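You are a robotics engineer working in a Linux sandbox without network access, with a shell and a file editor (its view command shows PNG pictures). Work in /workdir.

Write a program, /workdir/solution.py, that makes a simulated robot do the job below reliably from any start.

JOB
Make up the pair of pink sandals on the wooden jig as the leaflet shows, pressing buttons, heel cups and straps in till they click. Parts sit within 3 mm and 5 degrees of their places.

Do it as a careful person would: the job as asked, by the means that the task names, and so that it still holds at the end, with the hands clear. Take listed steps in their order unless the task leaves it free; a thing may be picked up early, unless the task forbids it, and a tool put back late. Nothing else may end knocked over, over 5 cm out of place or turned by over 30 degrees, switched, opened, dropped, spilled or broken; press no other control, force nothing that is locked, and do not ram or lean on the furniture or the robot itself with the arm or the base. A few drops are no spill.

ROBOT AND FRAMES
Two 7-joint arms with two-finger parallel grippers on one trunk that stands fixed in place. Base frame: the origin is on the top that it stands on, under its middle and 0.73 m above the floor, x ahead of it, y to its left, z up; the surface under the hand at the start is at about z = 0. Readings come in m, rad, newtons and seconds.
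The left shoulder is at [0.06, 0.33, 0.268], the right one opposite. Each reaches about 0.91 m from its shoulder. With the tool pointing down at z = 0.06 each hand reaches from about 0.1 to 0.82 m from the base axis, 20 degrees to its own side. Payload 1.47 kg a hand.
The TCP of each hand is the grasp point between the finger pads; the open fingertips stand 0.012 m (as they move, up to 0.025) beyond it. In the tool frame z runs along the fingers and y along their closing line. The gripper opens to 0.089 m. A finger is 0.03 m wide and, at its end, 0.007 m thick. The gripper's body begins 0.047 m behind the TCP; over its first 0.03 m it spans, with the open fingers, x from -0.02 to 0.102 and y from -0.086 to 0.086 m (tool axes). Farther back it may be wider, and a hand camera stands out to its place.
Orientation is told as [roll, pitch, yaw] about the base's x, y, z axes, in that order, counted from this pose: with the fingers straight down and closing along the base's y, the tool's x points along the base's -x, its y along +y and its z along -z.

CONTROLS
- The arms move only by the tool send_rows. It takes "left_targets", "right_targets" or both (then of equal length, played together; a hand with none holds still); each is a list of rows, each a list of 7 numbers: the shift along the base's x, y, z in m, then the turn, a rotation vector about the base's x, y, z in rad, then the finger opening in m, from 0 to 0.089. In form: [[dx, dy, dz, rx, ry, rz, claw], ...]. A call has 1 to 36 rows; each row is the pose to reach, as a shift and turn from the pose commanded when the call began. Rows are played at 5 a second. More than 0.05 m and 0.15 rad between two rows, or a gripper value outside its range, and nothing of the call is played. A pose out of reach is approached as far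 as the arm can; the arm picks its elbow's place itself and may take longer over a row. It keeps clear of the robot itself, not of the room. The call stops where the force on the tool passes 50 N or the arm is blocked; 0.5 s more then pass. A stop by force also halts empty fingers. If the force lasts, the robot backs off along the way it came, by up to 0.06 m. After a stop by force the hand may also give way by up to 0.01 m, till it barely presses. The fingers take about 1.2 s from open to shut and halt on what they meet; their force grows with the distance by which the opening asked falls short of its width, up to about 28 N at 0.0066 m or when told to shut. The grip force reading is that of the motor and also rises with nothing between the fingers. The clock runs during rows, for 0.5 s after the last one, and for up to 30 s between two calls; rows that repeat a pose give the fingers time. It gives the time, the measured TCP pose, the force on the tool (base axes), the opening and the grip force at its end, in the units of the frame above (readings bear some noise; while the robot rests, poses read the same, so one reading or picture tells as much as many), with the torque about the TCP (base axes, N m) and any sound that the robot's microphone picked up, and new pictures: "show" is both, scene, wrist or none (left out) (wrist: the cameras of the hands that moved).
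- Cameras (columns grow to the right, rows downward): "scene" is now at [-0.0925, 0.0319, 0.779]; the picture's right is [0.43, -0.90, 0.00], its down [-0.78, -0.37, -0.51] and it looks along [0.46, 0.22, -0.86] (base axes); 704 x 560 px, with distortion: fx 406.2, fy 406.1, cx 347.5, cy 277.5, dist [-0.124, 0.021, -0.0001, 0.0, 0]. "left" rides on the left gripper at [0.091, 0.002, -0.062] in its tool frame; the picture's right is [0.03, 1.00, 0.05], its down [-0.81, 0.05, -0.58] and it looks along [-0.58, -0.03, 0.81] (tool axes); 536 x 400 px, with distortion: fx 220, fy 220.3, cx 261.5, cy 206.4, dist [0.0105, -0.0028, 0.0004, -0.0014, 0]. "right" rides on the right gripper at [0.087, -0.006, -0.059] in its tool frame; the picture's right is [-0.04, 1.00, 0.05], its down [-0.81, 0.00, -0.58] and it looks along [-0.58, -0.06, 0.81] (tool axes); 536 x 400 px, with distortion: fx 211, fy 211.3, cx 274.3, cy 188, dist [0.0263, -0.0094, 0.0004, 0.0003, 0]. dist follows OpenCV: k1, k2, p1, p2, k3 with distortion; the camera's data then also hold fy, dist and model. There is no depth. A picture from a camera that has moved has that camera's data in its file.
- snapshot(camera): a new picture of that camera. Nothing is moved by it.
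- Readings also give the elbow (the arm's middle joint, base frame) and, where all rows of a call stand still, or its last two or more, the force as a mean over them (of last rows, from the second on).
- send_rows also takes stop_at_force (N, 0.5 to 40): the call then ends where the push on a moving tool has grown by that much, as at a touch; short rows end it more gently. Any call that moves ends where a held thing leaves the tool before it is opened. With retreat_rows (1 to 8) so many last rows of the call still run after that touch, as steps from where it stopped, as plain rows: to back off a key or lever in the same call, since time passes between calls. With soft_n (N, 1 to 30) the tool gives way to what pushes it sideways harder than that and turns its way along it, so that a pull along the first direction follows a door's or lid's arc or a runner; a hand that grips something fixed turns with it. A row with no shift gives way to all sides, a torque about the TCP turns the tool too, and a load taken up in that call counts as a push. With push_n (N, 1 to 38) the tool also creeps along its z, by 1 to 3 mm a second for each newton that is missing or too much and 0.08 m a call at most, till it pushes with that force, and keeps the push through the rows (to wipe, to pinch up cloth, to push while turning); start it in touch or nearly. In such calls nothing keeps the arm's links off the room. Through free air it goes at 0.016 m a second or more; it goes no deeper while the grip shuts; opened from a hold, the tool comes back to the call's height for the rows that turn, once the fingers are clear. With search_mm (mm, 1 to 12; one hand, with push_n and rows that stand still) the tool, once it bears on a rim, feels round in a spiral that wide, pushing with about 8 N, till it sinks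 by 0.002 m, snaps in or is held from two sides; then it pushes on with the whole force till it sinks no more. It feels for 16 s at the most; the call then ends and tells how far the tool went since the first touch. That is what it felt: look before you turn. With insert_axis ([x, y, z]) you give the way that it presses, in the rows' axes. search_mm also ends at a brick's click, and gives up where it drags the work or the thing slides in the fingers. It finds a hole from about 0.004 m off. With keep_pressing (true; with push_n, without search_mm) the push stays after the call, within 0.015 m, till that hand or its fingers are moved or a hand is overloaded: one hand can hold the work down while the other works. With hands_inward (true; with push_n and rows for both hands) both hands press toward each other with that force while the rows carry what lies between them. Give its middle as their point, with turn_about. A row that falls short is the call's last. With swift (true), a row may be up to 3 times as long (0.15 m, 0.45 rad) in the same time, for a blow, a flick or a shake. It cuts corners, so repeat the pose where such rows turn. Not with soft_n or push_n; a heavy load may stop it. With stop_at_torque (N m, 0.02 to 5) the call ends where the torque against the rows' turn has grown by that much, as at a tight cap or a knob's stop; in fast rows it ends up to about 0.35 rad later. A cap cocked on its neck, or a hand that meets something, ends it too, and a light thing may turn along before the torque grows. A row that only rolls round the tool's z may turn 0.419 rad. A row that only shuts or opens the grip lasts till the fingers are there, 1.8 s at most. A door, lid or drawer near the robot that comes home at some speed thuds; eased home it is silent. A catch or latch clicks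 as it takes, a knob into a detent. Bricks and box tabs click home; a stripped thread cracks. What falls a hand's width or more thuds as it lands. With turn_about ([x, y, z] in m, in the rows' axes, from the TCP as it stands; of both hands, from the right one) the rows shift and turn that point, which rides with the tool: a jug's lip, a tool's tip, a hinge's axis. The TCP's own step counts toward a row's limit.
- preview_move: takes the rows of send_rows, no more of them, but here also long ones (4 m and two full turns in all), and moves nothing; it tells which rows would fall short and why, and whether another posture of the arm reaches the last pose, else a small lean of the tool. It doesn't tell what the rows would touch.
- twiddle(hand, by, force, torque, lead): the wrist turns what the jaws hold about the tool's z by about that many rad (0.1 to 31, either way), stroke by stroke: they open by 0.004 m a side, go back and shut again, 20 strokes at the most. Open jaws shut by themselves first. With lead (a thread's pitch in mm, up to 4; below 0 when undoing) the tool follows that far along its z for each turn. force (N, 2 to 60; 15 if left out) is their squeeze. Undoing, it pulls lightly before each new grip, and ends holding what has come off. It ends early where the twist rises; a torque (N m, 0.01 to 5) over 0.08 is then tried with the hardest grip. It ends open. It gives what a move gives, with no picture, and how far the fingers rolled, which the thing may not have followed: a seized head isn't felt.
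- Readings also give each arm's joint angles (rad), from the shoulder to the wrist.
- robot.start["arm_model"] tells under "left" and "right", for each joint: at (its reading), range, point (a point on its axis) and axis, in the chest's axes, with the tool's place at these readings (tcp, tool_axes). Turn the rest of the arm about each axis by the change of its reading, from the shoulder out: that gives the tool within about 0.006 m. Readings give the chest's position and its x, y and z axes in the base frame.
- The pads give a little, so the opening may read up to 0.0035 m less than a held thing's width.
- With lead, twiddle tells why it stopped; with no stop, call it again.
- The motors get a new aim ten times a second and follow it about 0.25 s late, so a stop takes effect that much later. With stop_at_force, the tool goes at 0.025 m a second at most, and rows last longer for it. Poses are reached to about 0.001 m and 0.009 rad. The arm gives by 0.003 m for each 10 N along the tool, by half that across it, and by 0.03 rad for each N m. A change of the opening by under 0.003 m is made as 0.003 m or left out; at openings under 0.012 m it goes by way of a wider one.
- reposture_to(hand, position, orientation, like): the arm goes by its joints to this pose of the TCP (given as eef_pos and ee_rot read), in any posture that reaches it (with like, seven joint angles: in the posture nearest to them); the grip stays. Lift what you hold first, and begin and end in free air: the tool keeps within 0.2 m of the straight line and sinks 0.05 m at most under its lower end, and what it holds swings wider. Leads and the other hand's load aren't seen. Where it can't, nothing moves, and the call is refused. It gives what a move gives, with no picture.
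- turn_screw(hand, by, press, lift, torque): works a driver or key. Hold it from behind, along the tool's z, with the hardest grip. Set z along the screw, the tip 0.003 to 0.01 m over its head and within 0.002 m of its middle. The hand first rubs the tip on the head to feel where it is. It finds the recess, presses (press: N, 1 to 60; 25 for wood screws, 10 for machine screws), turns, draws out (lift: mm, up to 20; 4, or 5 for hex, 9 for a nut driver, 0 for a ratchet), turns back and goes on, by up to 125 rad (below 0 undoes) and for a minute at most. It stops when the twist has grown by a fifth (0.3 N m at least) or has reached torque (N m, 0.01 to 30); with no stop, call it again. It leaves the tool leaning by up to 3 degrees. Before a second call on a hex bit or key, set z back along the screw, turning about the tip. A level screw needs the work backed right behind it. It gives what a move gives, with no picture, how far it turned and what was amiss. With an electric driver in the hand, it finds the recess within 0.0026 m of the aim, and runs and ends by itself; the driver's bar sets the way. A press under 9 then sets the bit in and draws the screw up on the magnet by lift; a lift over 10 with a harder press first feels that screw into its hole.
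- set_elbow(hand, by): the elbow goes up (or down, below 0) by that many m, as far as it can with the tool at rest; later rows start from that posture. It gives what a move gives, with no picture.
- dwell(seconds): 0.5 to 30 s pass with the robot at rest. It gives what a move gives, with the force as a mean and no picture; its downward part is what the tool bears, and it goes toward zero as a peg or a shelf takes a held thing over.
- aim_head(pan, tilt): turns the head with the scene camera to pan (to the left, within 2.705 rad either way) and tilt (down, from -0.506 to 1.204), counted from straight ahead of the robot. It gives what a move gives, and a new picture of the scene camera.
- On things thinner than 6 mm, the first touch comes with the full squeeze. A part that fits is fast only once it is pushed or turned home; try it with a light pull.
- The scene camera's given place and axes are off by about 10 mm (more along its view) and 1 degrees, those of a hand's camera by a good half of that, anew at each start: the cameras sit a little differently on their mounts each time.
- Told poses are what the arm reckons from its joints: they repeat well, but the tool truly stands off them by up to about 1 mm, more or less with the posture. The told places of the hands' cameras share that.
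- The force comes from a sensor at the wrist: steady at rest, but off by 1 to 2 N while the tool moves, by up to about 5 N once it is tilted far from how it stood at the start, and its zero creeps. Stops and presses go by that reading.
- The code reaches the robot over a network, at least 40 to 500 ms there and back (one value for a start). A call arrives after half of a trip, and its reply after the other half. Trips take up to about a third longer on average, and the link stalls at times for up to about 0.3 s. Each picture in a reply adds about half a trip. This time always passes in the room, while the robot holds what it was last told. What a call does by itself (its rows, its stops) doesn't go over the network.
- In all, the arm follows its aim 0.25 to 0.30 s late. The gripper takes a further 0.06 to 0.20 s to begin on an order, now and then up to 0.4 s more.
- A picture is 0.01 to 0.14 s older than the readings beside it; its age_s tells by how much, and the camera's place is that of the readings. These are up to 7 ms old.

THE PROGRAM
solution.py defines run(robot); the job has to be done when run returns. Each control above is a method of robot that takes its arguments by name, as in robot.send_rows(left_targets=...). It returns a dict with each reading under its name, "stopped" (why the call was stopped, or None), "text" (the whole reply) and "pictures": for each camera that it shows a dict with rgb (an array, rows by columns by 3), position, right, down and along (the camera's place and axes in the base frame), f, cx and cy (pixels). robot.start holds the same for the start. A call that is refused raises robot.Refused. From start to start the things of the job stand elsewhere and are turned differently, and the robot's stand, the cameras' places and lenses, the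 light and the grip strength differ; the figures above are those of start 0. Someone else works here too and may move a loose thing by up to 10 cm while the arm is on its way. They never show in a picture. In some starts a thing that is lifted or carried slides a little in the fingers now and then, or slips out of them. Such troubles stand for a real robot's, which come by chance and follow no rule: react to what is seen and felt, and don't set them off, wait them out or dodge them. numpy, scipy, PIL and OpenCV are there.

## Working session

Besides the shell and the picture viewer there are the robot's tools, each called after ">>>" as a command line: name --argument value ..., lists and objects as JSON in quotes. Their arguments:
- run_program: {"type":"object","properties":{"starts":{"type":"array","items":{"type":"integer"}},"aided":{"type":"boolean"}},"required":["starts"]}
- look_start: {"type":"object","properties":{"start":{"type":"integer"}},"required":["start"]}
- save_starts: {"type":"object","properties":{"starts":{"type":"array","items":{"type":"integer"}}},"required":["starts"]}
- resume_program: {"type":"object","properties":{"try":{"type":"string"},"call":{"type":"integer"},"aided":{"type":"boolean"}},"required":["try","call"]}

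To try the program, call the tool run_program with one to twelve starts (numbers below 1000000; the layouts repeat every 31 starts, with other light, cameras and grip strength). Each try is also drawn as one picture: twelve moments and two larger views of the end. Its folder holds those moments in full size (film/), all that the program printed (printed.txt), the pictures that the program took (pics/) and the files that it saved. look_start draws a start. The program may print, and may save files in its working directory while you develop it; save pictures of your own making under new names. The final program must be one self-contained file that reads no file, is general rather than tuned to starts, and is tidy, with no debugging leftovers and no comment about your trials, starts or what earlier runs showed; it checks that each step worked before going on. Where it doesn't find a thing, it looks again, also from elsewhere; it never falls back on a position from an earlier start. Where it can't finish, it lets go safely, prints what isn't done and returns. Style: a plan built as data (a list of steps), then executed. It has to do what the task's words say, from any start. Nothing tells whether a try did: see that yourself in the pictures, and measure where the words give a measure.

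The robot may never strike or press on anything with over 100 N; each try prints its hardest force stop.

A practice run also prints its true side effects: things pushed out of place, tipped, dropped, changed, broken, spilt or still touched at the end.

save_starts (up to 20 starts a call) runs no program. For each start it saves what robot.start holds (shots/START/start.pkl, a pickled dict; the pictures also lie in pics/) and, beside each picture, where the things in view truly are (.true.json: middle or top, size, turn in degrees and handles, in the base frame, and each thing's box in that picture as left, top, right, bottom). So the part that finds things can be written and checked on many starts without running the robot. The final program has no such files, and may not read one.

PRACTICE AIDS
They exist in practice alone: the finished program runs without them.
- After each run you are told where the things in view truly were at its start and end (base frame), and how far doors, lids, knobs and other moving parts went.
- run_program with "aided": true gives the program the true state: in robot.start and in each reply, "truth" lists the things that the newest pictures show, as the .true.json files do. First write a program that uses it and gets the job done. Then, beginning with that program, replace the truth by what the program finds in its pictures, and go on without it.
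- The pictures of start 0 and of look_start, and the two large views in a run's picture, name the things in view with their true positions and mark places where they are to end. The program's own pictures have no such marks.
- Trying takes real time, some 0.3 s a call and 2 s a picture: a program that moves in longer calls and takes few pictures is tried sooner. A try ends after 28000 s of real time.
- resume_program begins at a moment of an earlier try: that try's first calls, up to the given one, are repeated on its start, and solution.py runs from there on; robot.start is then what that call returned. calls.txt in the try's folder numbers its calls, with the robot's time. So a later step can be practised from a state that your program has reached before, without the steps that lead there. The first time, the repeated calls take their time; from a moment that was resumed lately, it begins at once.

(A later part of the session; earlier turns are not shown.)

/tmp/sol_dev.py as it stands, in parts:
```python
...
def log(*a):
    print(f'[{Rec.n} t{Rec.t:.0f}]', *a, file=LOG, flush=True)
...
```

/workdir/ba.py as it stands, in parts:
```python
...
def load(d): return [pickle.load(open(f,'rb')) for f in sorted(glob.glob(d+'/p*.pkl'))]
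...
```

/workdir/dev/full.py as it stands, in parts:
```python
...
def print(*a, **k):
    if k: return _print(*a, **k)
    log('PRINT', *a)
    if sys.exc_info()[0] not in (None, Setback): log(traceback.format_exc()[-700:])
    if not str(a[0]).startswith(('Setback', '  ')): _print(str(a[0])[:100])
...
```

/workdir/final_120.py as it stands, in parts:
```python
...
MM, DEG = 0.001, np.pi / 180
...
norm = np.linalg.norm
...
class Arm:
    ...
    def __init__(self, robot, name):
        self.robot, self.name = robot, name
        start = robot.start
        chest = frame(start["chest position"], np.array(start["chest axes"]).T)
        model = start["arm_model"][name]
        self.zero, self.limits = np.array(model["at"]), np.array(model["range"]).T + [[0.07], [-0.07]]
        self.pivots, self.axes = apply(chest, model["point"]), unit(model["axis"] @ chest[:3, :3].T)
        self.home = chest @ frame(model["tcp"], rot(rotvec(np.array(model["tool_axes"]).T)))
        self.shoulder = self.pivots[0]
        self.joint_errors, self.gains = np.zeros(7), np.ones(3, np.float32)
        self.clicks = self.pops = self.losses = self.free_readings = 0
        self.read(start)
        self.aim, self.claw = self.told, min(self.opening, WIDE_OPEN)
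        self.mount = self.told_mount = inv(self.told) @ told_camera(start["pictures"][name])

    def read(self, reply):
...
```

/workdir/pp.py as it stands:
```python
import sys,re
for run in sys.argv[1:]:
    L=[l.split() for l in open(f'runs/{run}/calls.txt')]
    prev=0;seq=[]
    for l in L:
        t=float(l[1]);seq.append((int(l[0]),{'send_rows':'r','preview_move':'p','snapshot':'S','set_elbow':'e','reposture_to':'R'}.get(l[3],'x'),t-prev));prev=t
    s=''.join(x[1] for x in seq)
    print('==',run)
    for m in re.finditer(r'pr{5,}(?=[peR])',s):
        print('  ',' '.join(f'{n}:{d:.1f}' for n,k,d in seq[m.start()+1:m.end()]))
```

>>> run_program --starts '[272,276,278,279,280,281,282,283,284,285,286,287]'

```text
start 272: the program ran to its end; ended at 1114 s after 874 calls; force stops 0; side effects: none; picture: runs/120_start272/film.png
truly, at the start (base frame, m): left black outsole middle [0.263, 0.208, 0.013], turned 0.0 degrees; left cork midsole middle [0.242, 0.339, 0.001], turned 6.0 degrees; left cream footbed middle [0.223, 0.425, -0.001], turned 11.0 degrees; right black outsole middle [0.21, -0.147, 0.013], turned -165.0 degrees; right cork midsole middle [0.337, -0.218, 0.001], turned 3.0 degrees; right cream footbed middle [0.277, -0.343, -0.001], turned -8.0 degrees; teal cushion button middle [0.09, 0.209, -0.001], turned -120.0 degrees; teal cushion button middle [0.11, 0.074, -0.001], turned -10.0 degrees; pink heel cup middle [0.419, 0.252, 0.02], turned 6.0 degrees; pink buckle strap middle [0.488, 0.489, 0.004], turned -176.0 degrees; pink flower strap middle [0.552, 0.355, 0.005], turned -22.0 degrees; teal cushion button middle [0.112, -0.004, -0.001], turned 53.0 degrees; teal cushion button middle [0.167, -0.003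, -0.001], turned -141.0 degrees; pink heel cup middle [0.554, -0.262, 0.016], turned -79.0 degrees; pink buckle strap middle [0.656, -0.293, 0.004], turned -180.0 degrees; pink flower strap middle [0.369, -0.097, 0.005], turned -31.0 degrees
truly, at the end (base frame, m): left black outsole middle [0.353, 0.113, 0.027], turned 7.0 degrees; left cork midsole middle [0.353, 0.113, 0.025], turned 7.0 degrees; left cream footbed middle [0.353, 0.113, 0.036], turned 7.0 degrees; right black outsole middle [0.366, -0.006, 0.027], turned 6.0 degrees; right cork midsole middle [0.365, -0.006, 0.025], turned 6.0 degrees; right cream footbed middle [0.365, -0.006, 0.036], turned 6.0 degrees; teal cushion button middle [0.294, 0.107, 0.046], turned -34.0 degrees; teal cushion button middle [0.371, 0.116, 0.046], turned 160.0 degrees; pink heel cup middle [0.295, 0.107, 0.054], turned 7.0 degrees; pink buckle strap middle [0.345, 0.116, 0.059], turned 7.0 degrees; pink flower strap middle [0.395, 0.118, 0.054], turned 7.0 degrees; teal cushion button middle [0.307, -0.013, 0.046], turned -159.0 degrees; teal cushion button middle [0.384, -0.005, 0.046], turned 175.0 degrees; pink heel cup middle [0.307, -0.013, 0.054], turned 6.0 degrees; pink buckle strap middle [0.358, -0.01, 0.059], turned 6.0 degrees; pink flower strap middle [0.407, -0.001, 0.054], turned 6.0 degrees
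Both sandals are made up.

start 276: the program ran to its end; ended at 1593 s after 999 calls; force stops 0; side effects: none; picture: runs/120_start276/film.png
truly, at the start (base frame, m): left black outsole middle [0.389, 0.482, 0.015], turned 9.0 degrees; left cork midsole middle [0.417, 0.595, 0.003], turned -22.0 degrees; left cream footbed middle [0.489, 0.717, 0.0], turned -90.0 degrees; right black outsole middle [0.361, 0.122, 0.015], turned -18.0 degrees; right cork midsole middle [0.347, 0.018, 0.003], turned -15.0 degrees; right cream footbed middle [0.239, -0.081, 0.0], turned -27.0 degrees; teal cushion button middle [0.266, 0.314, 0.001], turned -49.0 degrees; teal cushion button middle [0.211, 0.129, 0.001], turned 147.0 degrees; pink heel cup middle [0.723, 0.535, 0.017], turned -15.0 degrees; pink buckle strap middle [0.711, 0.644, 0.006], turned 158.0 degrees; pink flower strap middle [0.611, 0.654, 0.022], turned -9.0 degrees; teal cushion button middle [0.17, 0.25, 0.001], turned -22.0 degrees; teal cushion button middle [0.242, 0.281, 0.001], turned 15.0 degrees; pink heel cup middle [0.626, 0.005, 0.017], turned 132.0 degrees; pink buckle strap middle [0.328, 0.327, 0.006], turned 78.0 degrees; pink flower strap middle [0.11, 0.175, 0.006], turned 66.0 degrees
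truly, at the end (base frame, m): left black outsole middle [0.476, 0.366, 0.029], turned -9.0 degrees; left cork midsole middle [0.476, 0.365, 0.027], turned -9.0 degrees; left cream footbed middle [0.476, 0.366, 0.038], turned -9.0 degrees; right black outsole middle [0.456, 0.243, 0.029], turned -10.0 degrees; right cork midsole middle [0.456, 0.242, 0.027], turned -10.0 degrees; right cream footbed middle [0.456, 0.243, 0.038], turned -10.0 degrees; teal cushion button middle [0.416, 0.375, 0.048], turned 110.0 degrees; teal cushion button middle [0.396, 0.252, 0.048], turned 62.0 degrees; pink heel cup middle [0.417, 0.376, 0.057], turned -9.0 degrees; pink buckle strap middle [0.469, 0.37, 0.062], turned -9.0 degrees; pink flower strap middle [0.519, 0.359, 0.057], turned -9.0 degrees; teal cushion button middle [0.475, 0.239, 0.048], turned 2.0 degrees; teal cushion button middle [0.495, 0.363, 0.048], turned -51.0 degrees; pink heel cup middle [0.397, 0.252, 0.057], turned -10.0 degrees; pink buckle strap middle [0.448, 0.241, 0.062], turned -10.0 degrees; pink flower strap middle [0.499, 0.235, 0.057], turned -10.0 degrees
Setback: the button wasn't where it was expected
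Setback: the button didn't click
Setback: the button didn't click
Both sandals are made up.

start 278: the program ran to its end; ended at 1442 s after 1016 calls; force stops 1, the hardest at 355 N; side effects: none; picture: runs/120_start278/film.png
truly, at the start (base frame, m): left black outsole middle [0.202, 0.432, 0.01], turned -6.0 degrees; left cork midsole middle [0.237, -0.107, -0.002], turned -25.0 degrees; left cream footbed middle [0.455, 0.648, -0.004], turned -4.0 degrees; right black outsole middle [0.21, 0.266, 0.01], turned -112.0 degrees; right cork midsole middle [0.335, 0.009, -0.002], turned 168.0 degrees; right cream footbed middle [0.419, 0.549, -0.004], turned 170.0 degrees; teal cushion button middle [0.359, 0.097, -0.004], turned -67.0 degrees; pink heel cup middle [0.496, 0.431, 0.013], turned -122.0 degrees; pink buckle strap middle [0.616, 0.681, 0.001], turned 136.0 degrees; pink flower strap middle [0.765, 0.54, 0.002], turned -100.0 degrees; teal cushion button middle [0.287, 0.268, -0.004], turned 50.0 degrees; teal cushion button middle [0.082, 0.162, -0.004], turned 39.0 degrees; pink heel cup middle [0.487, 0.056, 0.018], turned -14.0 degrees; pink buckle strap middle [0.282, 0.141, 0.001], turned 127.0 degrees; pink flower strap middle [0.529, -0.142, 0.002], turned -87.0 degrees; sandal leaflet middle [0.681, 0.203, 0.117], turned -104.0 degrees
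truly, at the end (base frame, m): left black outsole middle [0.468, 0.319, 0.025], turned -14.0 degrees; left cork midsole middle [0.468, 0.318, 0.022], turned -14.0 degrees; left cream footbed middle [0.467, 0.318, 0.034], turned -14.0 degrees; right black outsole middle [0.438, 0.197, 0.025], turned -14.0 degrees; right cork midsole middle [0.439, 0.197, 0.022], turned -14.0 degrees; right cream footbed middle [0.438, 0.198, 0.034], turned -13.0 degrees; teal cushion button middle [0.379, 0.211, 0.044], turned 4.0 degrees; teal cushion button middle [0.408, 0.334, 0.044], turned -48.0 degrees; pink heel cup middle [0.408, 0.334, 0.053], turned -14.0 degrees; pink buckle strap middle [0.461, 0.323, 0.058], turned 166.0 degrees; pink flower strap middle [0.51, 0.308, 0.053], turned 167.0 degrees; teal cushion button middle [0.486, 0.315, 0.044], turned 167.0 degrees; teal cushion button middle [0.457, 0.192, 0.044], turned 122.0 degrees; pink heel cup middle [0.379, 0.211, 0.053], turned -13.0 degrees; pink buckle strap middle [0.43, 0.196, 0.058], turned -13.0 degrees; pink flower strap middle [0.481, 0.188, 0.053], turned 167.0 degrees
Setback: the midsole or something beside it stopped the fingers
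Setback: the button wasn't where it was expected
Setback: the button didn't click
Setback: the button didn't click
Both sandals are made up.

start 279: the program ran to its end; ended at 1248 s after 805 calls; force stops 0; side effects: none; picture: runs/120_start279/film.png
truly, at the start (base frame, m): left black outsole middle [0.429, 0.542, 0.018], turned 6.0 degrees; left cork midsole middle [0.391, 0.685, 0.006], turned -22.0 degrees; left cream footbed middle [0.473, 0.764, 0.004], turned 152.0 degrees; right black outsole middle [0.363, 0.195, 0.018], turned -11.0 degrees; right cork midsole middle [0.33, 0.114, 0.006], turned -13.0 degrees; right cream footbed middle [0.244, 0.019, 0.004], turned 138.0 degrees; teal cushion button middle [0.253, 0.498, 0.005], turned -126.0 degrees; teal cushion button middle [0.271, 0.614, 0.005], turned 86.0 degrees; pink heel cup middle [0.565, 0.539, 0.026], turned -10.0 degrees; pink buckle strap middle [0.279, 0.418, 0.01], turned 22.0 degrees; pink flower strap middle [0.71, 0.637, 0.01], turned -37.0 degrees; teal cushion button middle [0.297, 0.351, 0.005], turned 119.0 degrees; teal cushion button middle [0.218, 0.448, 0.005], turned -137.0 degrees; pink heel cup middle [0.152, 0.277, 0.021], turned 123.0 degrees; pink buckle strap middle [0.574, 0.068, 0.01], turned 164.0 degrees; pink flower strap middle [0.583, -0.034, 0.01], turned 38.0 degrees
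truly, at the end (base frame, m): left black outsole middle [0.462, 0.425, 0.033], turned -10.0 degrees; left cork midsole middle [0.462, 0.426, 0.03], turned -10.0 degrees; left cream footbed middle [0.461, 0.425, 0.041], turned -10.0 degrees; right black outsole middle [0.44, 0.306, 0.033], turned -10.0 degrees; right cork midsole middle [0.44, 0.306, 0.03], turned -11.0 degrees; right cream footbed middle [0.439, 0.306, 0.041], turned -11.0 degrees; teal cushion button middle [0.48, 0.423, 0.051], turned 123.0 degrees; teal cushion button middle [0.403, 0.436, 0.051], turned 21.0 degrees; pink heel cup middle [0.403, 0.436, 0.059], turned -10.0 degrees; pink buckle strap middle [0.455, 0.43, 0.065], turned 170.0 degrees; pink flower strap middle [0.503, 0.418, 0.059], turned -10.0 degrees; teal cushion button middle [0.382, 0.316, 0.051], turned 126.0 degrees; teal cushion button middle [0.458, 0.302, 0.051], turned -140.0 degrees; pink heel cup middle [0.382, 0.316, 0.059], turned -11.0 degrees; pink buckle strap middle [0.432, 0.304, 0.065], turned -11.0 degrees; pink flower strap middle [0.481, 0.298, 0.059], turned -11.0 degrees
Both sandals are made up.

start 280: the program ran to its end; ended at 1247 s after 897 calls; force stops 0; side effects: none; picture: runs/120_start280/film.png
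truly, at the start (base frame, m): left black outsole middle [0.365, 0.506, 0.016], turned -3.0 degrees; left cork midsole middle [0.256, -0.053, 0.003], turned -176.0 degrees; left cream footbed middle [0.459, 0.723, 0.001], turned -17.0 degrees; right black outsole middle [0.291, 0.192, 0.016], turned -11.0 degrees; right cork midsole middle [0.346, 0.08, 0.003], turned -3.0 degrees; right cream footbed middle [0.433, 0.602, 0.001], turned 141.0 degrees; teal cushion button middle [0.27, 0.397, 0.001], turned 48.0 degrees; teal cushion button middle [0.19, 0.251, 0.001], turned 32.0 degrees; pink heel cup middle [0.564, 0.503, 0.023], turned -9.0 degrees; pink buckle strap middle [0.646, 0.606, 0.024], turned 14.0 degrees; pink flower strap middle [0.6, 0.681, 0.023], turned -9.0 degrees; teal cushion button middle [0.178, 0.131, 0.001], turned -163.0 degrees; teal cushion button middle [0.293, 0.44, 0.001], turned 129.0 degrees; pink heel cup middle [0.262, 0.287, 0.018], turned 168.0 degrees; pink buckle strap middle [0.641, 0.033, 0.006], turned 33.0 degrees; pink flower strap middle [0.622, -0.081, 0.007], turned 141.0 degrees
truly, at the end (base frame, m): left black outsole middle [0.464, 0.393, 0.03], turned -10.0 degrees; left cork midsole middle [0.464, 0.393, 0.028], turned -10.0 degrees; left cream footbed middle [0.464, 0.394, 0.039], turned -9.0 degrees; right black outsole middle [0.444, 0.269, 0.03], turned -9.0 degrees; right cork midsole middle [0.444, 0.269, 0.028], turned -10.0 degrees; right cream footbed middle [0.444, 0.27, 0.039], turned -9.0 degrees; teal cushion button middle [0.483, 0.39, 0.049], turned 101.0 degrees; teal cushion button middle [0.462, 0.266, 0.049], turned 153.0 degrees; pink heel cup middle [0.404, 0.404, 0.058], turned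 -9.0 degrees; pink buckle strap middle [0.457, 0.398, 0.064], turned 171.0 degrees; pink flower strap middle [0.507, 0.386, 0.058], turned -9.0 degrees; teal cushion button middle [0.383, 0.279, 0.049], turned 83.0 degrees; teal cushion button middle [0.404, 0.404, 0.049], turned 99.0 degrees; pink heel cup middle [0.384, 0.278, 0.058], turned -9.0 degrees; pink buckle strap middle [0.436, 0.268, 0.064], turned 172.0 degrees; pink flower strap middle [0.487, 0.264, 0.058], turned 171.0 degrees
Setback: stopped in row 2 (left hand): the held thing left the tool; the commanded pose is now the measured one
Setback: stopped in row 2 (left hand): the held thing left the tool; the commanded pose is now the measured one
Both sandals are made up.

start 281: the program ran to its end; ended at 991 s after 794 calls; force stops 0; side effects: none; picture: runs/120_start281/film.png
truly, at the start (base frame, m): left black outsole middle [0.327, 0.253, 0.008], turned -10.0 degrees; left cork midsole middle [0.299, -0.208, -0.003], turned -2.0 degrees; left cream footbed middle [0.397, 0.479, -0.005], turned -4.0 degrees; right black outsole middle [0.296, -0.108, 0.008], turned 10.0 degrees; right cork midsole middle [0.384, 0.376, -0.003], turned -34.0 degrees; right cream footbed middle [0.284, -0.313, -0.005], turned -8.0 degrees; teal cushion button middle [0.194, 0.08, -0.005], turned -41.0 degrees; teal cushion button middle [0.144, -0.129, -0.005], turned 73.0 degrees; pink heel cup middle [0.521, 0.266, 0.015], turned -9.0 degrees; pink buckle strap middle [0.627, 0.329, -0.001], turned -122.0 degrees; pink flower strap middle [0.552, 0.431, 0.015], turned -9.0 degrees; teal cushion button middle [0.24, 0.026, -0.005], turned -68.0 degrees; teal cushion button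 middle [0.133, -0.001, -0.005], turned -35.0 degrees; pink heel cup middle [0.461, -0.12, 0.015], turned -9.0 degrees; pink buckle strap middle [0.571, -0.288, -0.001], turned 104.0 degrees; pink flower strap middle [0.486, -0.319, 0.0], turned 163.0 degrees
truly, at the end (base frame, m): left black outsole middle [0.42, 0.142, 0.021], turned -9.0 degrees; left cork midsole middle [0.419, 0.142, 0.019], turned -9.0 degrees; left cream footbed middle [0.419, 0.142, 0.03], turned -9.0 degrees; right black outsole middle [0.402, 0.029, 0.021], turned -9.0 degrees; right cork midsole middle [0.402, 0.029, 0.019], turned -9.0 degrees; right cream footbed middle [0.401, 0.029, 0.03], turned -9.0 degrees; teal cushion button middle [0.364, 0.151, 0.039], turned -46.0 degrees; teal cushion button middle [0.346, 0.037, 0.039], turned 62.0 degrees; pink heel cup middle [0.364, 0.151, 0.047], turned -9.0 degrees; pink buckle strap middle [0.413, 0.146, 0.052], turned -8.0 degrees; pink flower strap middle [0.459, 0.135, 0.047], turned -8.0 degrees; teal cushion button middle [0.437, 0.14, 0.039], turned -119.0 degrees; teal cushion button middle [0.419, 0.026, 0.039], turned -146.0 degrees; pink heel cup middle [0.346, 0.037, 0.047], turned -9.0 degrees; pink buckle strap middle [0.394, 0.027, 0.052], turned -8.0 degrees; pink flower strap middle [0.442, 0.023, 0.047], turned -8.0 degrees
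Setback: the buckle strap or something beside it stopped the fingers
Both sandals are made up.

start 282: the program ran to its end; ended at 1593 s after 928 calls; force stops 0; side effects: none; picture: runs/120_start282/film.png
truly, at the start (base frame, m): left black outsole middle [0.32, 0.229, 0.015], turned -157.0 degrees; left cork midsole middle [0.18, 0.684, 0.004], turned -156.0 degrees; left cream footbed middle [0.196, 0.807, 0.002], turned -4.0 degrees; right black outsole middle [0.278, 0.57, 0.015], turned 168.0 degrees; right cork midsole middle [0.323, 0.131, 0.004], turned 4.0 degrees; right cream footbed middle [0.267, -0.007, 0.002], turned 12.0 degrees; teal cushion button middle [0.242, 0.437, 0.002], turned 74.0 degrees; teal cushion button middle [0.125, 0.199, 0.002], turned 171.0 degrees; pink heel cup middle [0.445, 0.608, 0.022], turned 4.0 degrees; pink buckle strap middle [0.517, 0.821, 0.007], turned 21.0 degrees; pink flower strap middle [0.559, 0.72, 0.007], turned -144.0 degrees; teal cushion button middle [0.242, 0.34, 0.002], turned -41.0 degrees; teal cushion button middle [0.189, 0.467, 0.002], turned 167.0 degrees; pink heel cup middle [0.576, 0.139, 0.018], turned -16.0 degrees; pink buckle strap middle [0.185, 0.138, 0.007], turned -90.0 degrees; pink flower strap middle [0.64, 0.049, 0.007], turned 138.0 degrees
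truly, at the end (base frame, m): left black outsole middle [0.373, 0.471, 0.029], turned 4.0 degrees; left cork midsole middle [0.373, 0.471, 0.027], turned 4.0 degrees; left cream footbed middle [0.373, 0.471, 0.038], turned 4.0 degrees; right black outsole middle [0.383, 0.352, 0.029], turned 4.0 degrees; right cork midsole middle [0.383, 0.352, 0.027], turned 4.0 degrees; right cream footbed middle [0.383, 0.353, 0.038], turned 4.0 degrees; teal cushion button middle [0.391, 0.473, 0.047], turned -46.0 degrees; teal cushion button middle [0.325, 0.348, 0.047], turned 175.0 degrees; pink heel cup middle [0.315, 0.467, 0.056], turned 5.0 degrees; pink buckle strap middle [0.365, 0.474, 0.061], turned 5.0 degrees; pink flower strap middle [0.415, 0.474, 0.056], turned 5.0 degrees; teal cushion button middle [0.401, 0.353, 0.047], turned -96.0 degrees; teal cushion button middle [0.315, 0.467, 0.047], turned 11.0 degrees; pink heel cup middle [0.325, 0.348, 0.056], turned 4.0 degrees; pink buckle strap middle [0.376, 0.349, 0.061], turned 4.0 degrees; pink flower strap middle [0.425, 0.356, 0.056], turned 4.0 degrees
Both sandals are made up.

start 283: the program ran to its end; ended at 1142 s after 889 calls; force stops 0; side effects: none; picture: runs/120_start283/film.png
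truly, at the start (base frame, m): left black outsole middle [0.347, -0.035, 0.012], turned 3.0 degrees; left cork midsole middle [0.207, 0.393, 0.0], turned 15.0 degrees; left cream footbed middle [0.246, 0.506, -0.002], turned 21.0 degrees; right black outsole middle [0.285, 0.295, 0.012], turned -170.0 degrees; right cork midsole middle [0.317, -0.169, 0.0], turned 9.0 degrees; right cream footbed middle [0.355, -0.26, -0.002], turned -8.0 degrees; teal cushion button middle [0.176, 0.152, -0.002], turned 59.0 degrees; teal cushion button middle [0.226, 0.163, -0.002], turned 55.0 degrees; pink heel cup middle [0.419, 0.344, 0.019], turned 9.0 degrees; pink buckle strap middle [0.468, 0.511, 0.003], turned -12.0 degrees; pink flower strap middle [0.396, 0.515, 0.019], turned 9.0 degrees; teal cushion button middle [0.166, 0.225, -0.002], turned -63.0 degrees; teal cushion button middle [0.071, 0.215, -0.002], turned 110.0 degrees; pink heel cup middle [0.596, -0.092, 0.014], turned 117.0 degrees; pink buckle strap middle [0.183, -0.05, 0.003], turned -151.0 degrees; pink flower strap middle [0.61, -0.217, 0.004], turned 171.0 degrees
truly, at the end (base frame, m): left black outsole middle [0.361, 0.199, 0.026], turned 9.0 degrees; left cork midsole middle [0.361, 0.199, 0.023], turned 9.0 degrees; left cream footbed middle [0.361, 0.198, 0.034], turned 9.0 degrees; right black outsole middle [0.38, 0.082, 0.026], turned 9.0 degrees; right cork midsole middle [0.38, 0.081, 0.023], turned 9.0 degrees; right cream footbed middle [0.38, 0.081, 0.034], turned 9.0 degrees; teal cushion button middle [0.323, 0.072, 0.044], turned -175.0 degrees; teal cushion button middle [0.398, 0.084, 0.044], turned 170.0 degrees; pink heel cup middle [0.304, 0.19, 0.052], turned 9.0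 degrees; pink buckle strap middle [0.354, 0.2, 0.057], turned 8.0 degrees; pink flower strap middle [0.403, 0.204, 0.052], turned 9.0 degrees; teal cushion button middle [0.303, 0.19, 0.044], turned -25.0 degrees; teal cushion button middle [0.379, 0.202, 0.044], turned -126.0 degrees; pink heel cup middle [0.323, 0.072, 0.052], turned 9.0 degrees; pink buckle strap middle [0.373, 0.077, 0.057], turned 8.0 degrees; pink flower strap middle [0.421, 0.088, 0.052], turned 9.0 degrees
Both sandals are made up.

start 284: the program ran to its end; ended at 1275 s after 940 calls; force stops 0; side effects: none; picture: runs/120_start284/film.png
truly, at the start (base frame, m): left black outsole middle [0.334, 0.156, 0.011], turned -13.0 degrees; left cork midsole middle [0.338, 0.272, 0.0], turned 11.0 degrees; left cream footbed middle [0.35, 0.379, -0.002], turned -18.0 degrees; right black outsole middle [0.244, -0.197, 0.011], turned -18.0 degrees; right cork midsole middle [0.137, -0.019, 0.0], turned -111.0 degrees; right cream footbed middle [0.234, -0.369, -0.002], turned -20.0 degrees; teal cushion button middle [0.147, 0.116, -0.002], turned 88.0 degrees; teal cushion button middle [0.164, 0.283, -0.002], turned -115.0 degrees; pink heel cup middle [0.722, 0.269, 0.013], turned 72.0 degrees; pink buckle strap middle [0.624, 0.207, 0.003], turned -174.0 degrees; pink flower strap middle [0.547, 0.313, 0.018], turned -13.0 degrees; teal cushion button middle [0.185, -0.261, -0.002], turned -156.0 degrees; teal cushion button middle [0.256, -0.046, -0.002], turned 108.0 degrees; pink heel cup middle [0.457, -0.366, 0.013], turned -49.0 degrees; pink buckle strap middle [0.534, -0.444, 0.003], turned -174.0 degrees; pink flower strap middle [0.292, -0.29,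 0.003], turned -161.0 degrees
truly, at the end (base frame, m): left black outsole middle [0.397, 0.034, 0.024], turned -12.0 degrees; left cork midsole middle [0.398, 0.035, 0.022], turned -12.0 degrees; left cream footbed middle [0.397, 0.035, 0.033], turned -12.0 degrees; right black outsole middle [0.372, -0.078, 0.024], turned -13.0 degrees; right cork midsole middle [0.372, -0.078, 0.022], turned -13.0 degrees; right cream footbed middle [0.372, -0.078, 0.033], turned -13.0 degrees; teal cushion button middle [0.414, 0.031, 0.042], turned -64.0 degrees; teal cushion button middle [0.343, 0.047, 0.042], turned 30.0 degrees; pink heel cup middle [0.343, 0.047, 0.05], turned -13.0 degrees; pink buckle strap middle [0.391, 0.039, 0.055], turned -12.0 degrees; pink flower strap middle [0.436, 0.026, 0.05], turned -12.0 degrees; teal cushion button middle [0.318, -0.066, 0.042], turned -173.0 degrees; pink heel cup middle [0.318, -0.066, 0.05], turned -13.0 degrees; pink buckle strap middle [0.365, -0.079, 0.055], turned -13.0 degrees; pink flower strap middle [0.411, -0.087, 0.05], turned -13.0 degrees; wooden pressing block middle [0.317, 0.589, 0.03], turned -96.0 degrees
Setback: stopped in row 3 (right hand): the held thing left the tool; the commanded pose is now the measured one
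Setback: the button wasn't where it was expected
Both sandals are made up.

start 285: the program ran to its end; ended at 2598 s after 1495 calls; force stops 0; side effects: none; picture: runs/120_start285/film.png
truly, at the start (base frame, m): left black outsole middle [0.363, 0.556, 0.016], turned 14.0 degrees; left cork midsole middle [0.337, 0.671, 0.004], turned 3.0 degrees; left cream footbed middle [0.4, 0.761, 0.002], turned -11.0 degrees; right black outsole middle [0.323, 0.217, 0.016], turned 3.0 degrees; right cork midsole middle [0.303, 0.074, 0.004], turned -15.0 degrees; right cream footbed middle [0.232, -0.038, 0.002], turned 12.0 degrees; teal cushion button middle [0.203, 0.429, 0.003], turned -137.0 degrees; teal cushion button middle [0.161, 0.365, 0.003], turned 85.0 degrees; pink heel cup middle [0.506, 0.565, 0.023], turned -6.0 degrees; pink buckle strap middle [0.197, 0.571, 0.007], turned 74.0 degrees; pink flower strap middle [0.601, 0.655, 0.008], turned -111.0 degrees; teal cushion button middle [0.182, 0.233, 0.003], turned 69.0 degrees; teal cushion button middle [0.254, 0.469, 0.003], turned 56.0 degrees; pink heel cup middle [0.539, -0.025, 0.019], turned 147.0 degrees; pink buckle strap middle [0.434, -0.068, 0.007], turned -2.0 degrees; pink flower strap middle [0.532, 0.091, 0.008], turned -97.0 degrees
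truly, at the end (base frame, m): left black outsole middle [0.413, 0.44, 0.03], turned -5.0 degrees; left cork midsole middle [0.413, 0.441, 0.027], turned -5.0 degrees; left cream footbed middle [0.413, 0.44, 0.038], turned -5.0 degrees; right black outsole middle [0.401, 0.322, 0.03], turned -6.0 degrees; right cork midsole middle [0.401, 0.322, 0.027], turned -7.0 degrees; right cream footbed middle [0.401, 0.322, 0.038], turned -7.0 degrees; teal cushion button middle [0.431, 0.439, 0.048], turned 163.0 degrees; teal cushion button middle [0.419, 0.32, 0.048], turned 147.0 degrees; pink heel cup middle [0.355, 0.446, 0.056], turned -5.0 degrees; pink buckle strap middle [0.406, 0.444, 0.062], turned -5.0 degrees; pink flower strap middle [0.454, 0.436, 0.056], turned -5.0 degrees; teal cushion button middle [0.343, 0.328, 0.048], turned -169.0 degrees; teal cushion button middle [0.355, 0.446, 0.048], turned 52.0 degrees; pink heel cup middle [0.343, 0.328, 0.056], turned -6.0 degrees; pink buckle strap middle [0.393, 0.32, 0.062], turned -7.0 degrees; pink flower strap middle [0.442, 0.318, 0.056], turned -6.0 degrees
Setback: stopped in row 3 (left hand): the held thing left the tool; the commanded pose is now the measured one
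Setback: the left arm can't get down to the button
Setback: the left arm can't get down to the button
Setback: the left arm finds no way down
Setback: the left arm finds no way down
Setback: the left arm finds no way down
Setback: the right arm finds no way down
Setback: the arm fell short
Setback: the arm fell short
Setback: the left arm can't get down to the button
Setback: the left arm finds no way down
Setback: the button had to be pushed into the open
Setback: the flower strap wasn't where it was expected
Setback: the left arm finds no way up
Both sandals are made up.

start 286: the program ran to its end; ended at 959 s after 746 calls; force stops 0; side effects: none; picture: runs/120_start286/film.png
truly, at the start (base frame, m): left black outsole middle [0.347, 0.242, 0.014], turned 33.0 degrees; left cork midsole middle [0.254, 0.14, 0.003], turned 179.0 degrees; left cream footbed middle [0.339, 0.808, 0.001], turned -11.0 degrees; right black outsole middle [0.338, 0.581, 0.014], turned -14.0 degrees; right cork midsole middle [0.304, 0.023, 0.003], turned -1.0 degrees; right cream footbed middle [0.328, 0.677, 0.001], turned 168.0 degrees; teal cushion button middle [0.185, 0.552, 0.001], turned 5.0 degrees; teal cushion button middle [0.269, 0.425, 0.001], turned -91.0 degrees; pink heel cup middle [0.501, 0.612, 0.021], turned -4.0 degrees; pink buckle strap middle [0.511, 0.689, 0.026], turned -4.0 degrees; pink flower strap middle [0.569, 0.717, 0.009], turned 22.0 degrees; teal cushion button middle [0.192, 0.409, 0.001], turned -139.0 degrees; teal cushion button middle [0.196, 0.361, 0.001], turned 75.0 degrees; pink heel cup middle [0.562, 0.088, 0.016], turned 63.0 degrees; pink buckle strap middle [0.475, 0.14, 0.026], turned -4.0 degrees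; pink flower strap middle [0.562, 0.004, 0.006], turned -136.0 degrees
truly, at the end (base frame, m): left black outsole middle [0.411, 0.475, 0.027], turned -3.0 degrees; left cork midsole middle [0.411, 0.475, 0.025], turned -3.0 degrees; left cream footbed middle [0.41, 0.475, 0.035], turned -3.0 degrees; right black outsole middle [0.404, 0.364, 0.027], turned -4.0 degrees; right cork midsole middle [0.404, 0.364, 0.025], turned -4.0 degrees; right cream footbed middle [0.403, 0.364, 0.035], turned -5.0 degrees; teal cushion button middle [0.356, 0.479, 0.044], turned -101.0 degrees; teal cushion button middle [0.428, 0.475, 0.044], turned -28.0 degrees; pink heel cup middle [0.356, 0.479, 0.052], turned -3.0 degrees; pink buckle strap middle [0.404, 0.479, 0.057], turned -3.0 degrees; pink flower strap middle [0.45, 0.473, 0.052], turned -3.0 degrees; teal cushion button middle [0.421, 0.362, 0.044], turned -109.0 degrees; teal cushion button middle [0.349, 0.367, 0.044], turned 137.0 degrees; pink heel cup middle [0.349, 0.368, 0.052], turned -5.0 degrees; pink buckle strap middle [0.396, 0.362, 0.057], turned -5.0 degrees; pink flower strap middle [0.443, 0.361, 0.052], turned 176.0 degrees
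Both sandals are made up.

start 287: the program ran to its end; ended at 1009 s after 851 calls; force stops 1, the hardest at 52 N; side effects: none; picture: runs/120_start287/film.png
truly, at the start (base frame, m): left black outsole middle [0.273, 0.434, 0.019], turned 24.0 degrees; left cork midsole middle [0.407, 0.552, 0.007], turned -11.0 degrees; left cream footbed middle [0.241, -0.106, 0.005], turned -178.0 degrees; right black outsole middle [0.369, 0.101, 0.019], turned -17.0 degrees; right cork midsole middle [0.355, -0.009, 0.007], turned -10.0 degrees; right cream footbed middle [0.404, 0.663, 0.005], turned 157.0 degrees; teal cushion button middle [0.519, 0.407, 0.005], turned 88.0 degrees; teal cushion button middle [0.41, 0.414, 0.005], turned 122.0 degrees; pink heel cup middle [0.577, 0.431, 0.026], turned -11.0 degrees; pink buckle strap middle [0.794, 0.536, 0.01], turned 2.0 degrees; pink flower strap middle [0.711, 0.519, 0.01], turned 173.0 degrees; teal cushion button middle [0.215, 0.26, 0.005], turned 99.0 degrees; teal cushion button middle [0.294, 0.343, 0.005], turned 169.0 degrees; pink heel cup middle [0.506, 0.06, 0.026], turned -11.0 degrees; pink buckle strap middle [0.546, -0.056, 0.027], turned -18.0 degrees; pink flower strap middle [0.606, -0.147, 0.01], turned 72.0 degrees
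truly, at the end (base frame, m): left black outsole middle [0.475, 0.321, 0.034], turned -10.0 degrees; left cork midsole middle [0.476, 0.321, 0.031], turned -10.0 degrees; left cream footbed middle [0.475, 0.321, 0.042], turned -10.0 degrees; right black outsole middle [0.453, 0.198, 0.034], turned -11.0 degrees; right cork midsole middle [0.453, 0.198, 0.031], turned -11.0 degrees; right cream footbed middle [0.453, 0.198, 0.042], turned -11.0 degrees; teal cushion button middle [0.494, 0.319, 0.052], turned 73.0 degrees; teal cushion button middle [0.416, 0.333, 0.052], turned 103.0 degrees; pink heel cup middle [0.416, 0.333, 0.061], turned -10.0 degrees; pink buckle strap middle [0.468, 0.326, 0.067], turned -10.0 degrees; pink flower strap middle [0.518, 0.313, 0.061], turned 170.0 degrees; teal cushion button middle [0.393, 0.209, 0.052], turned -27.0 degrees; teal cushion button middle [0.471, 0.194, 0.052], turned -16.0 degrees; pink heel cup middle [0.393, 0.208, 0.061], turned -11.0 degrees; pink buckle strap middle [0.445, 0.196, 0.067], turned -11.0 degrees; pink flower strap middle [0.496, 0.19, 0.061], turned -10.0 degrees
Setback: the footbed has left the fingers
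Both sandals are made up.
```

```bash
cd /workdir; python pp.py 120_start276 120_start278 120_start287; for s in 272 279 280 281 282 283 284 285 286; do echo -n "$s: "; python pp.py 120_start$s | tail -n +2 | wc -l; done; sed -n '/    def confirm/,/^$/p;/    def seek(self, part)/,/^$/p;/    def admit/,/^$/p;/    def take_in/,/^$/p;/^class Part/,/def middle/p;/    def take_stock/,/^$/p' final_120.py; cat pm.py
```

```text
== 120_start276
   434:1.4 435:1.5 436:1.3 437:1.2 438:1.1 439:1.9 440:1.8 441:1.2 442:1.1 443:1.4
   470:1.4 471:1.5 472:1.3 473:1.2 474:1.9 475:1.8 476:1.2 477:1.1 478:1.4
   505:1.3 506:1.6 507:1.4 508:1.9 509:1.9 510:1.1 511:1.2 512:1.4
   639:1.4 640:1.6 641:1.4 642:1.9 643:1.3
   700:1.4 701:1.5 702:1.2 703:2.5 704:1.4
   754:1.6 755:1.5 756:1.1 757:1.1 758:1.1 759:1.2 760:2.2 761:1.3
   841:1.6 842:1.5 843:1.3 844:2.0 845:1.3
   881:1.5 882:1.6 883:1.1 884:1.1 885:1.2 886:1.1 887:2.6 888:1.3
   964:1.6 965:1.5 966:1.4 967:1.1 968:1.1 969:1.2 970:2.0 971:1.4
== 120_start278
   424:1.4 425:1.4 426:1.2 427:2.3 428:1.6 429:1.0 430:1.0 431:1.2
   458:1.5 459:1.4 460:1.0 461:1.1 462:1.8 463:1.6 464:1.0 465:0.9 466:1.2
   493:1.5 494:1.4 495:0.9 496:2.3 497:2.2 498:1.2 499:1.0 500:1.3 501:0.9
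   581:1.0 582:1.3 583:1.2 584:1.8 585:1.2
   660:1.4 661:1.3 662:1.2 663:1.8 664:1.1
   696:1.4 697:1.3 698:1.0 699:1.8 700:1.2
   773:1.3 774:1.4 775:1.2 776:1.8 777:1.3
   831:1.4 832:1.4 833:1.1 834:1.8 835:1.2
   916:1.3 917:1.4 918:1.0 919:1.0 920:0.9 921:1.0 922:1.9 923:1.3
   984:1.4 985:1.4 986:1.0 987:1.8 988:1.2
== 120_start287
   395:0.8 396:1.1 397:0.8 398:1.6 399:1.0
   458:1.0 459:1.2 460:0.7 461:0.9 462:0.8 463:0.7 464:2.2 465:1.1
   494:1.0 495:1.2 496:1.0 497:1.6 498:1.0
   529:1.2 530:1.2 531:0.8 532:0.8 533:0.8 534:0.8 535:1.7 536:1.2
   612:1.2 613:1.2 614:1.0 615:0.9 616:1.3 617:1.0
   645:1.2 646:1.2 647:1.0 648:1.2 649:1.0
   731:1.2 732:1.2 733:1.0 734:1.6 735:1.0
   819:1.2 820:1.2 821:0.8 822:2.4 823:1.0
272: 7
279: 7
280: 8
281: 6
282: 6
283: 6
284: 7
285: 8
286: 6
class Part:
    """A part of the kit or of the bench, and where it was last seen. Once fitted, a part has its seat."""

    def __init__(self, kind, side, fit):
        self.kind, self.side, self.shape = kind, side, SHAPES[kind, side]
        self.pose, self.scale = fit.pose, fit.scale
        self.score = fit.score * min(1, fit.count / (2 * self.shape.radius / MM))  # a mere glimpse proves little
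        self.evidence = (self.score - FAINT) * fit.count
        self.seat, self.home = None, False

    @property
    def middle(self):
    def admit(self, found, least):
        """Adds those of the found parts that are missing, the surest first."""
        for part in sorted(found, key=lambda part: -part.score):
            twice = any(other.kind == part.kind and norm(other.middle - part.middle) < 0.012 for other in self.parts)
            if part.score > least and (part.kind, part.side) in self.missing and not twice:
                self.parts.append(part)

    def take_stock(self, views, low, high):
        """Adds those missing parts that the views show between two corners."""
        found = []
        for level in LEVELS:
            if self.lacks(SOLES):
                found += find_soles(views, low, high, self.jig, self.parts, *level)
                self.admit(found, SURE)
        for material, kinds in COLOURED.items():
            search = find_small_parts(views, material, low, high, self.jig, self.parts)
            while self.lacks(kinds) and (part := next(search, None)):
                found.append(part)
                if part.skin[:, 2].min() < self.table + 0.016:  # one that seems to float may be a trick of the views
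                    self.admit([part], SURE)
        self.admit(found, LIKELY)

    def confirm(self, views, part, least, slack=1):
        """Whether the views show the part about where it is thought to be; if so, its pose is put right."""
        screens = [other.triangles for other in self.parts if other is not part
                   and norm(other.middle - part.middle) < other.shape.radius + part.shape.radius + 0.05]
        lean = 0.001 if part.kind in (*SOLES, "jig") else 0.01
        slack = (.003, .003, .0004 * slack, lean * slack, lean * slack, .04 * (part.kind != "button"), 0)
        fits = [Fit(views, part.shape, part.pose, part.scale, slack, spans, screens) for spans in (SPANS, SPANS[2:])]
        fit = max(fits, key=lambda fit: fit.score)
        if fit.score < least or fit.count < 12:
            return False
        if part.kind == "button":
            seen = Part(part.kind, 0, fit)
            if button_by_hole(views, seen, screens) is not seen:
                return False
        part.pose = fit.pose
        return True

    def take_in(self, views):
        spots = calibrate(self.arms, views)
        fitted = [part for part in self.bench.parts if part.seat] if self.bench else []
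        bench = Bench(self.bench.jig if fitted else find_jig(views, *WORK_AREA, spots), fitted)
        bench.take_stock(views, *(np.clip(bench.jig.middle[:2] + reach, *WORK_AREA) for reach in (-0.7, 0.7)))
        bench.chart(views, self.arms)
        self.bench = bench

    def seek(self, part):
        """Looks for a part that isn't where it was thought to be, first around that place."""
        if part in self.bench.parts:
            self.bench.parts.remove(part)
        place, views = np.r_[part.middle[:2], self.bench.table + 0.015], []
        for distance, reach in ((0.22, 0.2), (0.34, 0.4)):
            views += self.look_at(place, distance, 3)
            if len(views) > 1:
                self.bench.take_stock(views, place[:2] - reach, place[:2] + reach)
            if (part.kind, part.side) not in self.bench.missing:
                return

# pm.py RUN cols scale from to [step] : mosaic of the program's pictures
import sys,glob,os,cv2,numpy as np
run,cols,sc,a,b=sys.argv[1],int(sys.argv[2]),float(sys.argv[3]),int(sys.argv[4]),int(sys.argv[5]);st=int(sys.argv[6]) if len(sys.argv)>6 else 1
fs=sorted((int(os.path.basename(f).split('_')[0]),f) for f in glob.glob(f'runs/{run}/pics/*.png'));ims=[]
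for n,f in [x for x in fs if a<=x[0]<=b][::st]:
    im=cv2.resize(cv2.imread(f),(int(536*sc),int(400*sc)),interpolation=cv2.INTER_AREA);im=(255*(im/255)**.75).astype('u1');cv2.putText(im,os.path.basename(f)[:-4],(4,16),0,.55,(0,255,255),2);ims.append(im)
ims+=[ims[0]*0]*(-len(ims)%cols);cv2.imwrite('v/a.png',np.vstack([np.hstack(ims[i:i+cols]) for i in range(0,len(ims),cols)]));print(len(ims))
```

```bash
cd /workdir && python - <<'E'
import glob,os,cv2,numpy as np
ims=[]
for run,c in (('120_start276',434),('120_start278',424)):
    L=[l.split() for l in open(f'runs/{run}/calls.txt')]
    fs=sorted((int(os.path.basename(f).split('_')[0]),f) for f in glob.glob(f'runs/{run}/pics/*.png'));fs=[x for x in fs if x[0]]
    S=[int(l[0]) for l in L if l[3]=='snapshot'];k=max(i for i,s in enumerate(S) if s<c)
    t=0;o=[]
    for l in L:
        if S[k-10]<=int(l[0])<c: o.append(l[0]+'S' if l[3]=='snapshot' else f'{float(l[1])-t:.1f}' if l[3]=='send_rows' else l[3][0])
        t=float(l[1])
    print(run,' '.join(o))
    for i in (k-7,k-6,k-5):
        im=cv2.imread(fs[i][1]);im=cv2.resize(im[120:340,140:400],None,fx=1.7,fy=1.7,interpolation=cv2.INTER_CUBIC);cv2.putText(im,f'{run[-3:]} {S[i]}',(4,20),0,.7,(0,255,255),2);ims.append(im)
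cv2.imwrite('v/a.png',np.vstack([np.hstack(ims[:3]),np.hstack(ims[3:])]))
E
sed -n '/^def button_by_hole/,/^$/p' final_120.py
```

```text
120_start276 383S 1.7 p 1.7 2.0 1.5 1.1 1.4 1.4 392S p 3.5 395S 1.9 397S 1.4 1.2 1.1 1.1 1.7 1.8 1.1 1.5 2.2 407S p 1.2 2.0 411S p 2.6 1.1 415S p 2.5 1.1 419S p 1.2 1.1 423S p 2.6 1.1 427S p 2.6 1.1 431S 2.8 p
120_start278 375S 1.6 p 1.6 1.8 2.1 1.0 1.4 1.1 384S s p 5.4 388S 1.6 390S 1.2 1.6 1.7 0.9 1.4 2.0 397S p 1.4 1.8 401S p 2.5 1.0 405S p 2.3 1.0 409S p 2.0 1.8 413S p 2.3 1.0 417S p 2.4 1.0 421S 2.5 p
def button_by_hole(views, button, screens):
    """The button, turned over if the views show its hole on the other face."""
    votes = 0
    for view in views:
        toward = unit(view.eye - button.middle) @ button.pose[:3, 2]
        face = button.pose @ frame(Z * 8.5 * MM * (toward > 0))
        green, weight = view.flatten(view.rgb[..., 1].copy(), Grid((-0.007,) * 2, (0.008,) * 2, MM, face))
        if abs(toward) > 0.4 and weight.all():
            rim = np.median([green[0], green[-1], green[:, 0], green[:, -1]])
            hole = cv2.blur(green, (3, 3))[5:-5, 5:-5].min() < 0.6 * rim
            votes += (1 if hole == (toward < 0) else -1) / norm(view.eye - button.middle)
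    if votes >= 0:
        return button
    pose = button.pose @ frame(2 * button.shape.middle * button.scale, rot(Y * np.pi))
    slack = (.002, .002, .002, .02, .02, 0, 0)
    return Part("button", 0, Fit(views, button.shape, pose, button.scale, slack, screens=screens))
```

View /workdir/v/a.png

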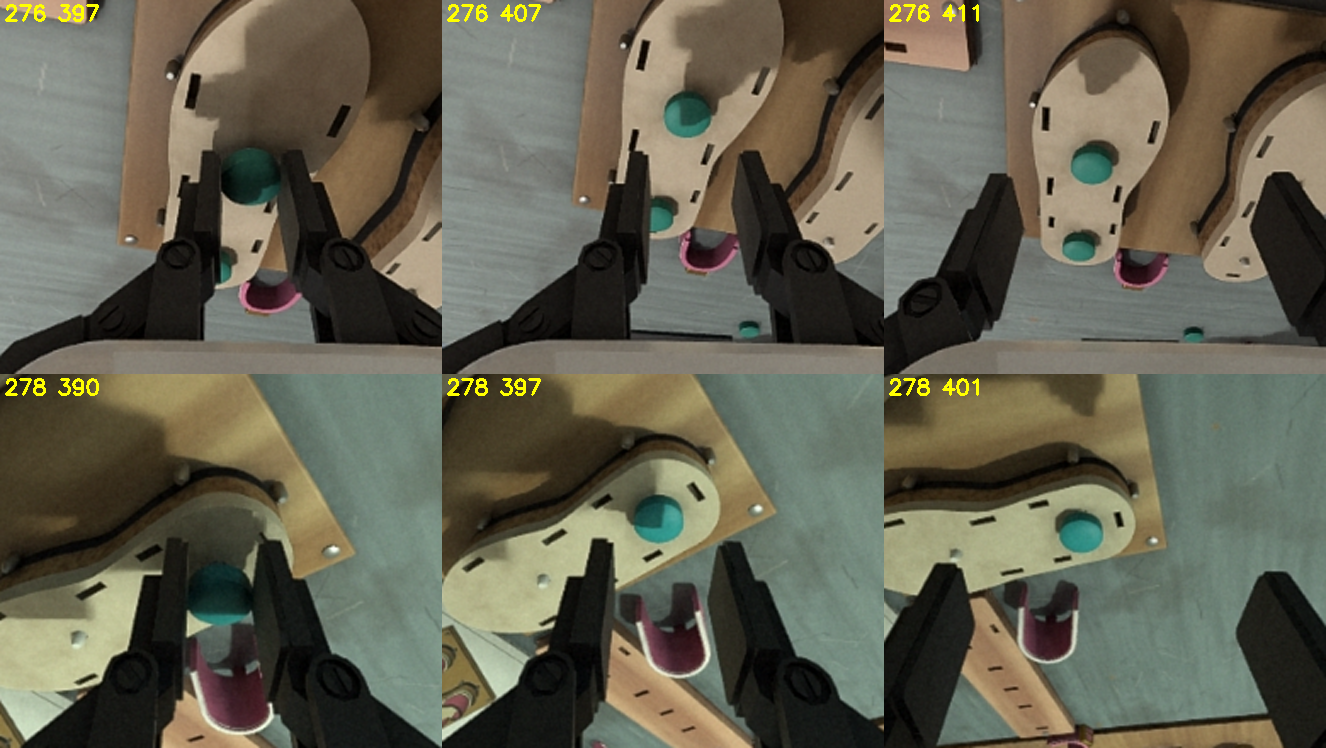

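```bash
cd /workdir && grep -l "button_by_hole" t*.py dev/*.py; cat > t95.py <<'E'
import glob,os,cv2,json,pickle,numpy as np
exec(open('final_120.py').read())
def patch(rgb,cam,face,n=np.array([0,0,1.])):
    g=np.arange(-7,8)*MM;P=face+np.stack(np.meshgrid(g,g,[0]),-1).reshape(-1,3)
    R=np.array([cam['right'],cam['down'],cam['along']]);q=(P-cam['position'])@R.T
    if q[:,2].min()<.05: return None
    u=q[:,:2]/q[:,2:]*cam['f']+[cam['cx'],cam['cy']]
    if u.min()<25 or u[:,0].max()>510 or u[:,1].max()>290: return None
    # centre on the teal blob
    r,gg,b=np.log(cv2.blur(rgb,(3,3))+10.).transpose(2,0,1);m=((gg-r>.42)&(abs(b-gg)<.25)).astype('u1')
    k,lab,st,c=cv2.connectedComponentsWithStats(cv2.morphologyEx(m,cv2.MORPH_CLOSE,np.ones((9,9))))
    mid=(face-[0,0,.0042]-cam['position'])@R.T;um=mid[:2]/mid[2]*cam['f']+[cam['cx'],cam['cy']];rad=.0114/mid[2]*cam['f']
    j=np.argmin(np.linalg.norm(c-um,axis=1))
    if np.linalg.norm(c[j]-um)>1.2*rad or not .8<st[j,4]/(np.pi*rad**2)<1.6: return None
    u=(u+c[j]-um).astype('f4').reshape(15,15,2)
    return cv2.remap(rgb[...,1].astype('f4'),u,None,cv2.INTER_LINEAR),mid[2]
def ratios(green):
    rim=np.r_[green[0],green[-1],green[:,0],green[:,-1]];c=cv2.blur(green,(3,3))[5:-5,5:-5].min()
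    return c/np.median(rim),c/np.percentile(rim,20),c/np.percentile(rim,10)
for run,c,face in (('120_start276',407,(.495,.363,.052)),('120_start278',397,(.408,.334,.048))):
    L=[l.split() for l in open(f'runs/{run}/calls.txt')];S=[int(l[0]) for l in L if l[3]=='snapshot']
    fs=sorted((int(os.path.basename(f).split('_')[0]),f) for f in glob.glob(f'runs/{run}/pics/*.png'));f=[x for x in fs if x[0]][S.index(c)][1]
    cam=json.load(open(f[:-3]+'json'));cam.setdefault('f',cam.get('fx'));p=patch(cv2.imread(f)[...,::-1].copy(),cam,np.array(face));print(run,p and np.round(ratios(p[0]),2))
import time;t0=time.time();D={True:[],False:[]}
for f in sorted(glob.glob('runs/0[5-9]*/rec.pkl'))[::-1]:
    if time.time()-t0>70: break
    h=open(f,'rb')
    while True:
        try: n,k,r=pickle.load(h)
        except Exception: break
        if n!='snapshot' or k['camera']=='scene' or not r.get('truth'): continue
        cam=r['pictures'][k['camera']]
        for t in r['truth']:
            if 'cushion' in t['name'] and (t['tilt']>170 or t['tilt']<5):
                d=np.array(cam['position'])-t['centre']
                if d[2]/norm(d)>.4 and norm(d)<.4 and (p:=patch(cam['rgb'],cam,np.array(t['centre'])+[0,0,.0045])): D[t['tilt']>170].append((*ratios(p[0]),p[1]))
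for k,v in D.items():
    v=np.array(v).reshape(-1,4)
    for lo,hi in((0,.18),(.18,.28),(.28,.4)):
        w=v[(v[:,3]>lo)&(v[:,3]<=hi)]
        if len(w): print('hole up' if k else 'dome up',lo,hi,len(w),'share <.6',np.round((w[:,:3]<.6).mean(0),3),'<.7',np.round((w[:,:3]<.7).mean(0),3),'extreme',np.round(w[:,:3].max(0) if k else w[:,:3].min(0),2))
E
python t95.py
```

```text
120_start276 [0.59 1.02 1.06]
120_start278 [0.59 1.13 1.15]
dome up 0 0.18 687 share <.6 [0.003 0.    0.   ] <.7 [0.015 0.    0.   ] extreme [0.54 0.85 0.96]
dome up 0.18 0.28 423 share <.6 [0. 0. 0.] <.7 [0. 0. 0.] extreme [0.79 1.   1.02]
dome up 0.28 0.4 108 share <.6 [0.009 0.    0.   ] <.7 [0.009 0.    0.   ] extreme [0.43 1.04 1.05]
```

```bash
cd /workdir && grep -l "button.*vs truth.* 1[78][0-9]$" runs/*/log.txt; ls runs/*/rec.pkl | wc -l; ls runs/*/rec.pkl | sed 's/runs.//;s/_start.*//' | uniq -c | awk '{printf "%s:%s ", $2,$1}'; python - <<'E'
import glob,json
n=0
for f in glob.glob('shots/*/pics/*.true.json')[:400]:
    d=json.load(open(f));d=d if isinstance(d,list) else d.get('things',[])
    for t in d:
        if 'cushion' in t['name'] and t.get('tilt',0)>100: n+=1;print(f)
print(n)
E
```

```text
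runs/024_start99/log.txt
runs/032_start103/log.txt
runs/034_start109/log.txt
runs/052_start155/log.txt
runs/052_start158/log.txt
runs/055_start174/log.txt
36
006:1 007:1 008:1 009:1 010:1 011:1 013:6 033:1 060:1 061:1 062:1 065:1 066:1 071:1 073:1 074:1 075:1 077:1 083:1 084:1 086:3 096:4 103:3 104:1 0
```

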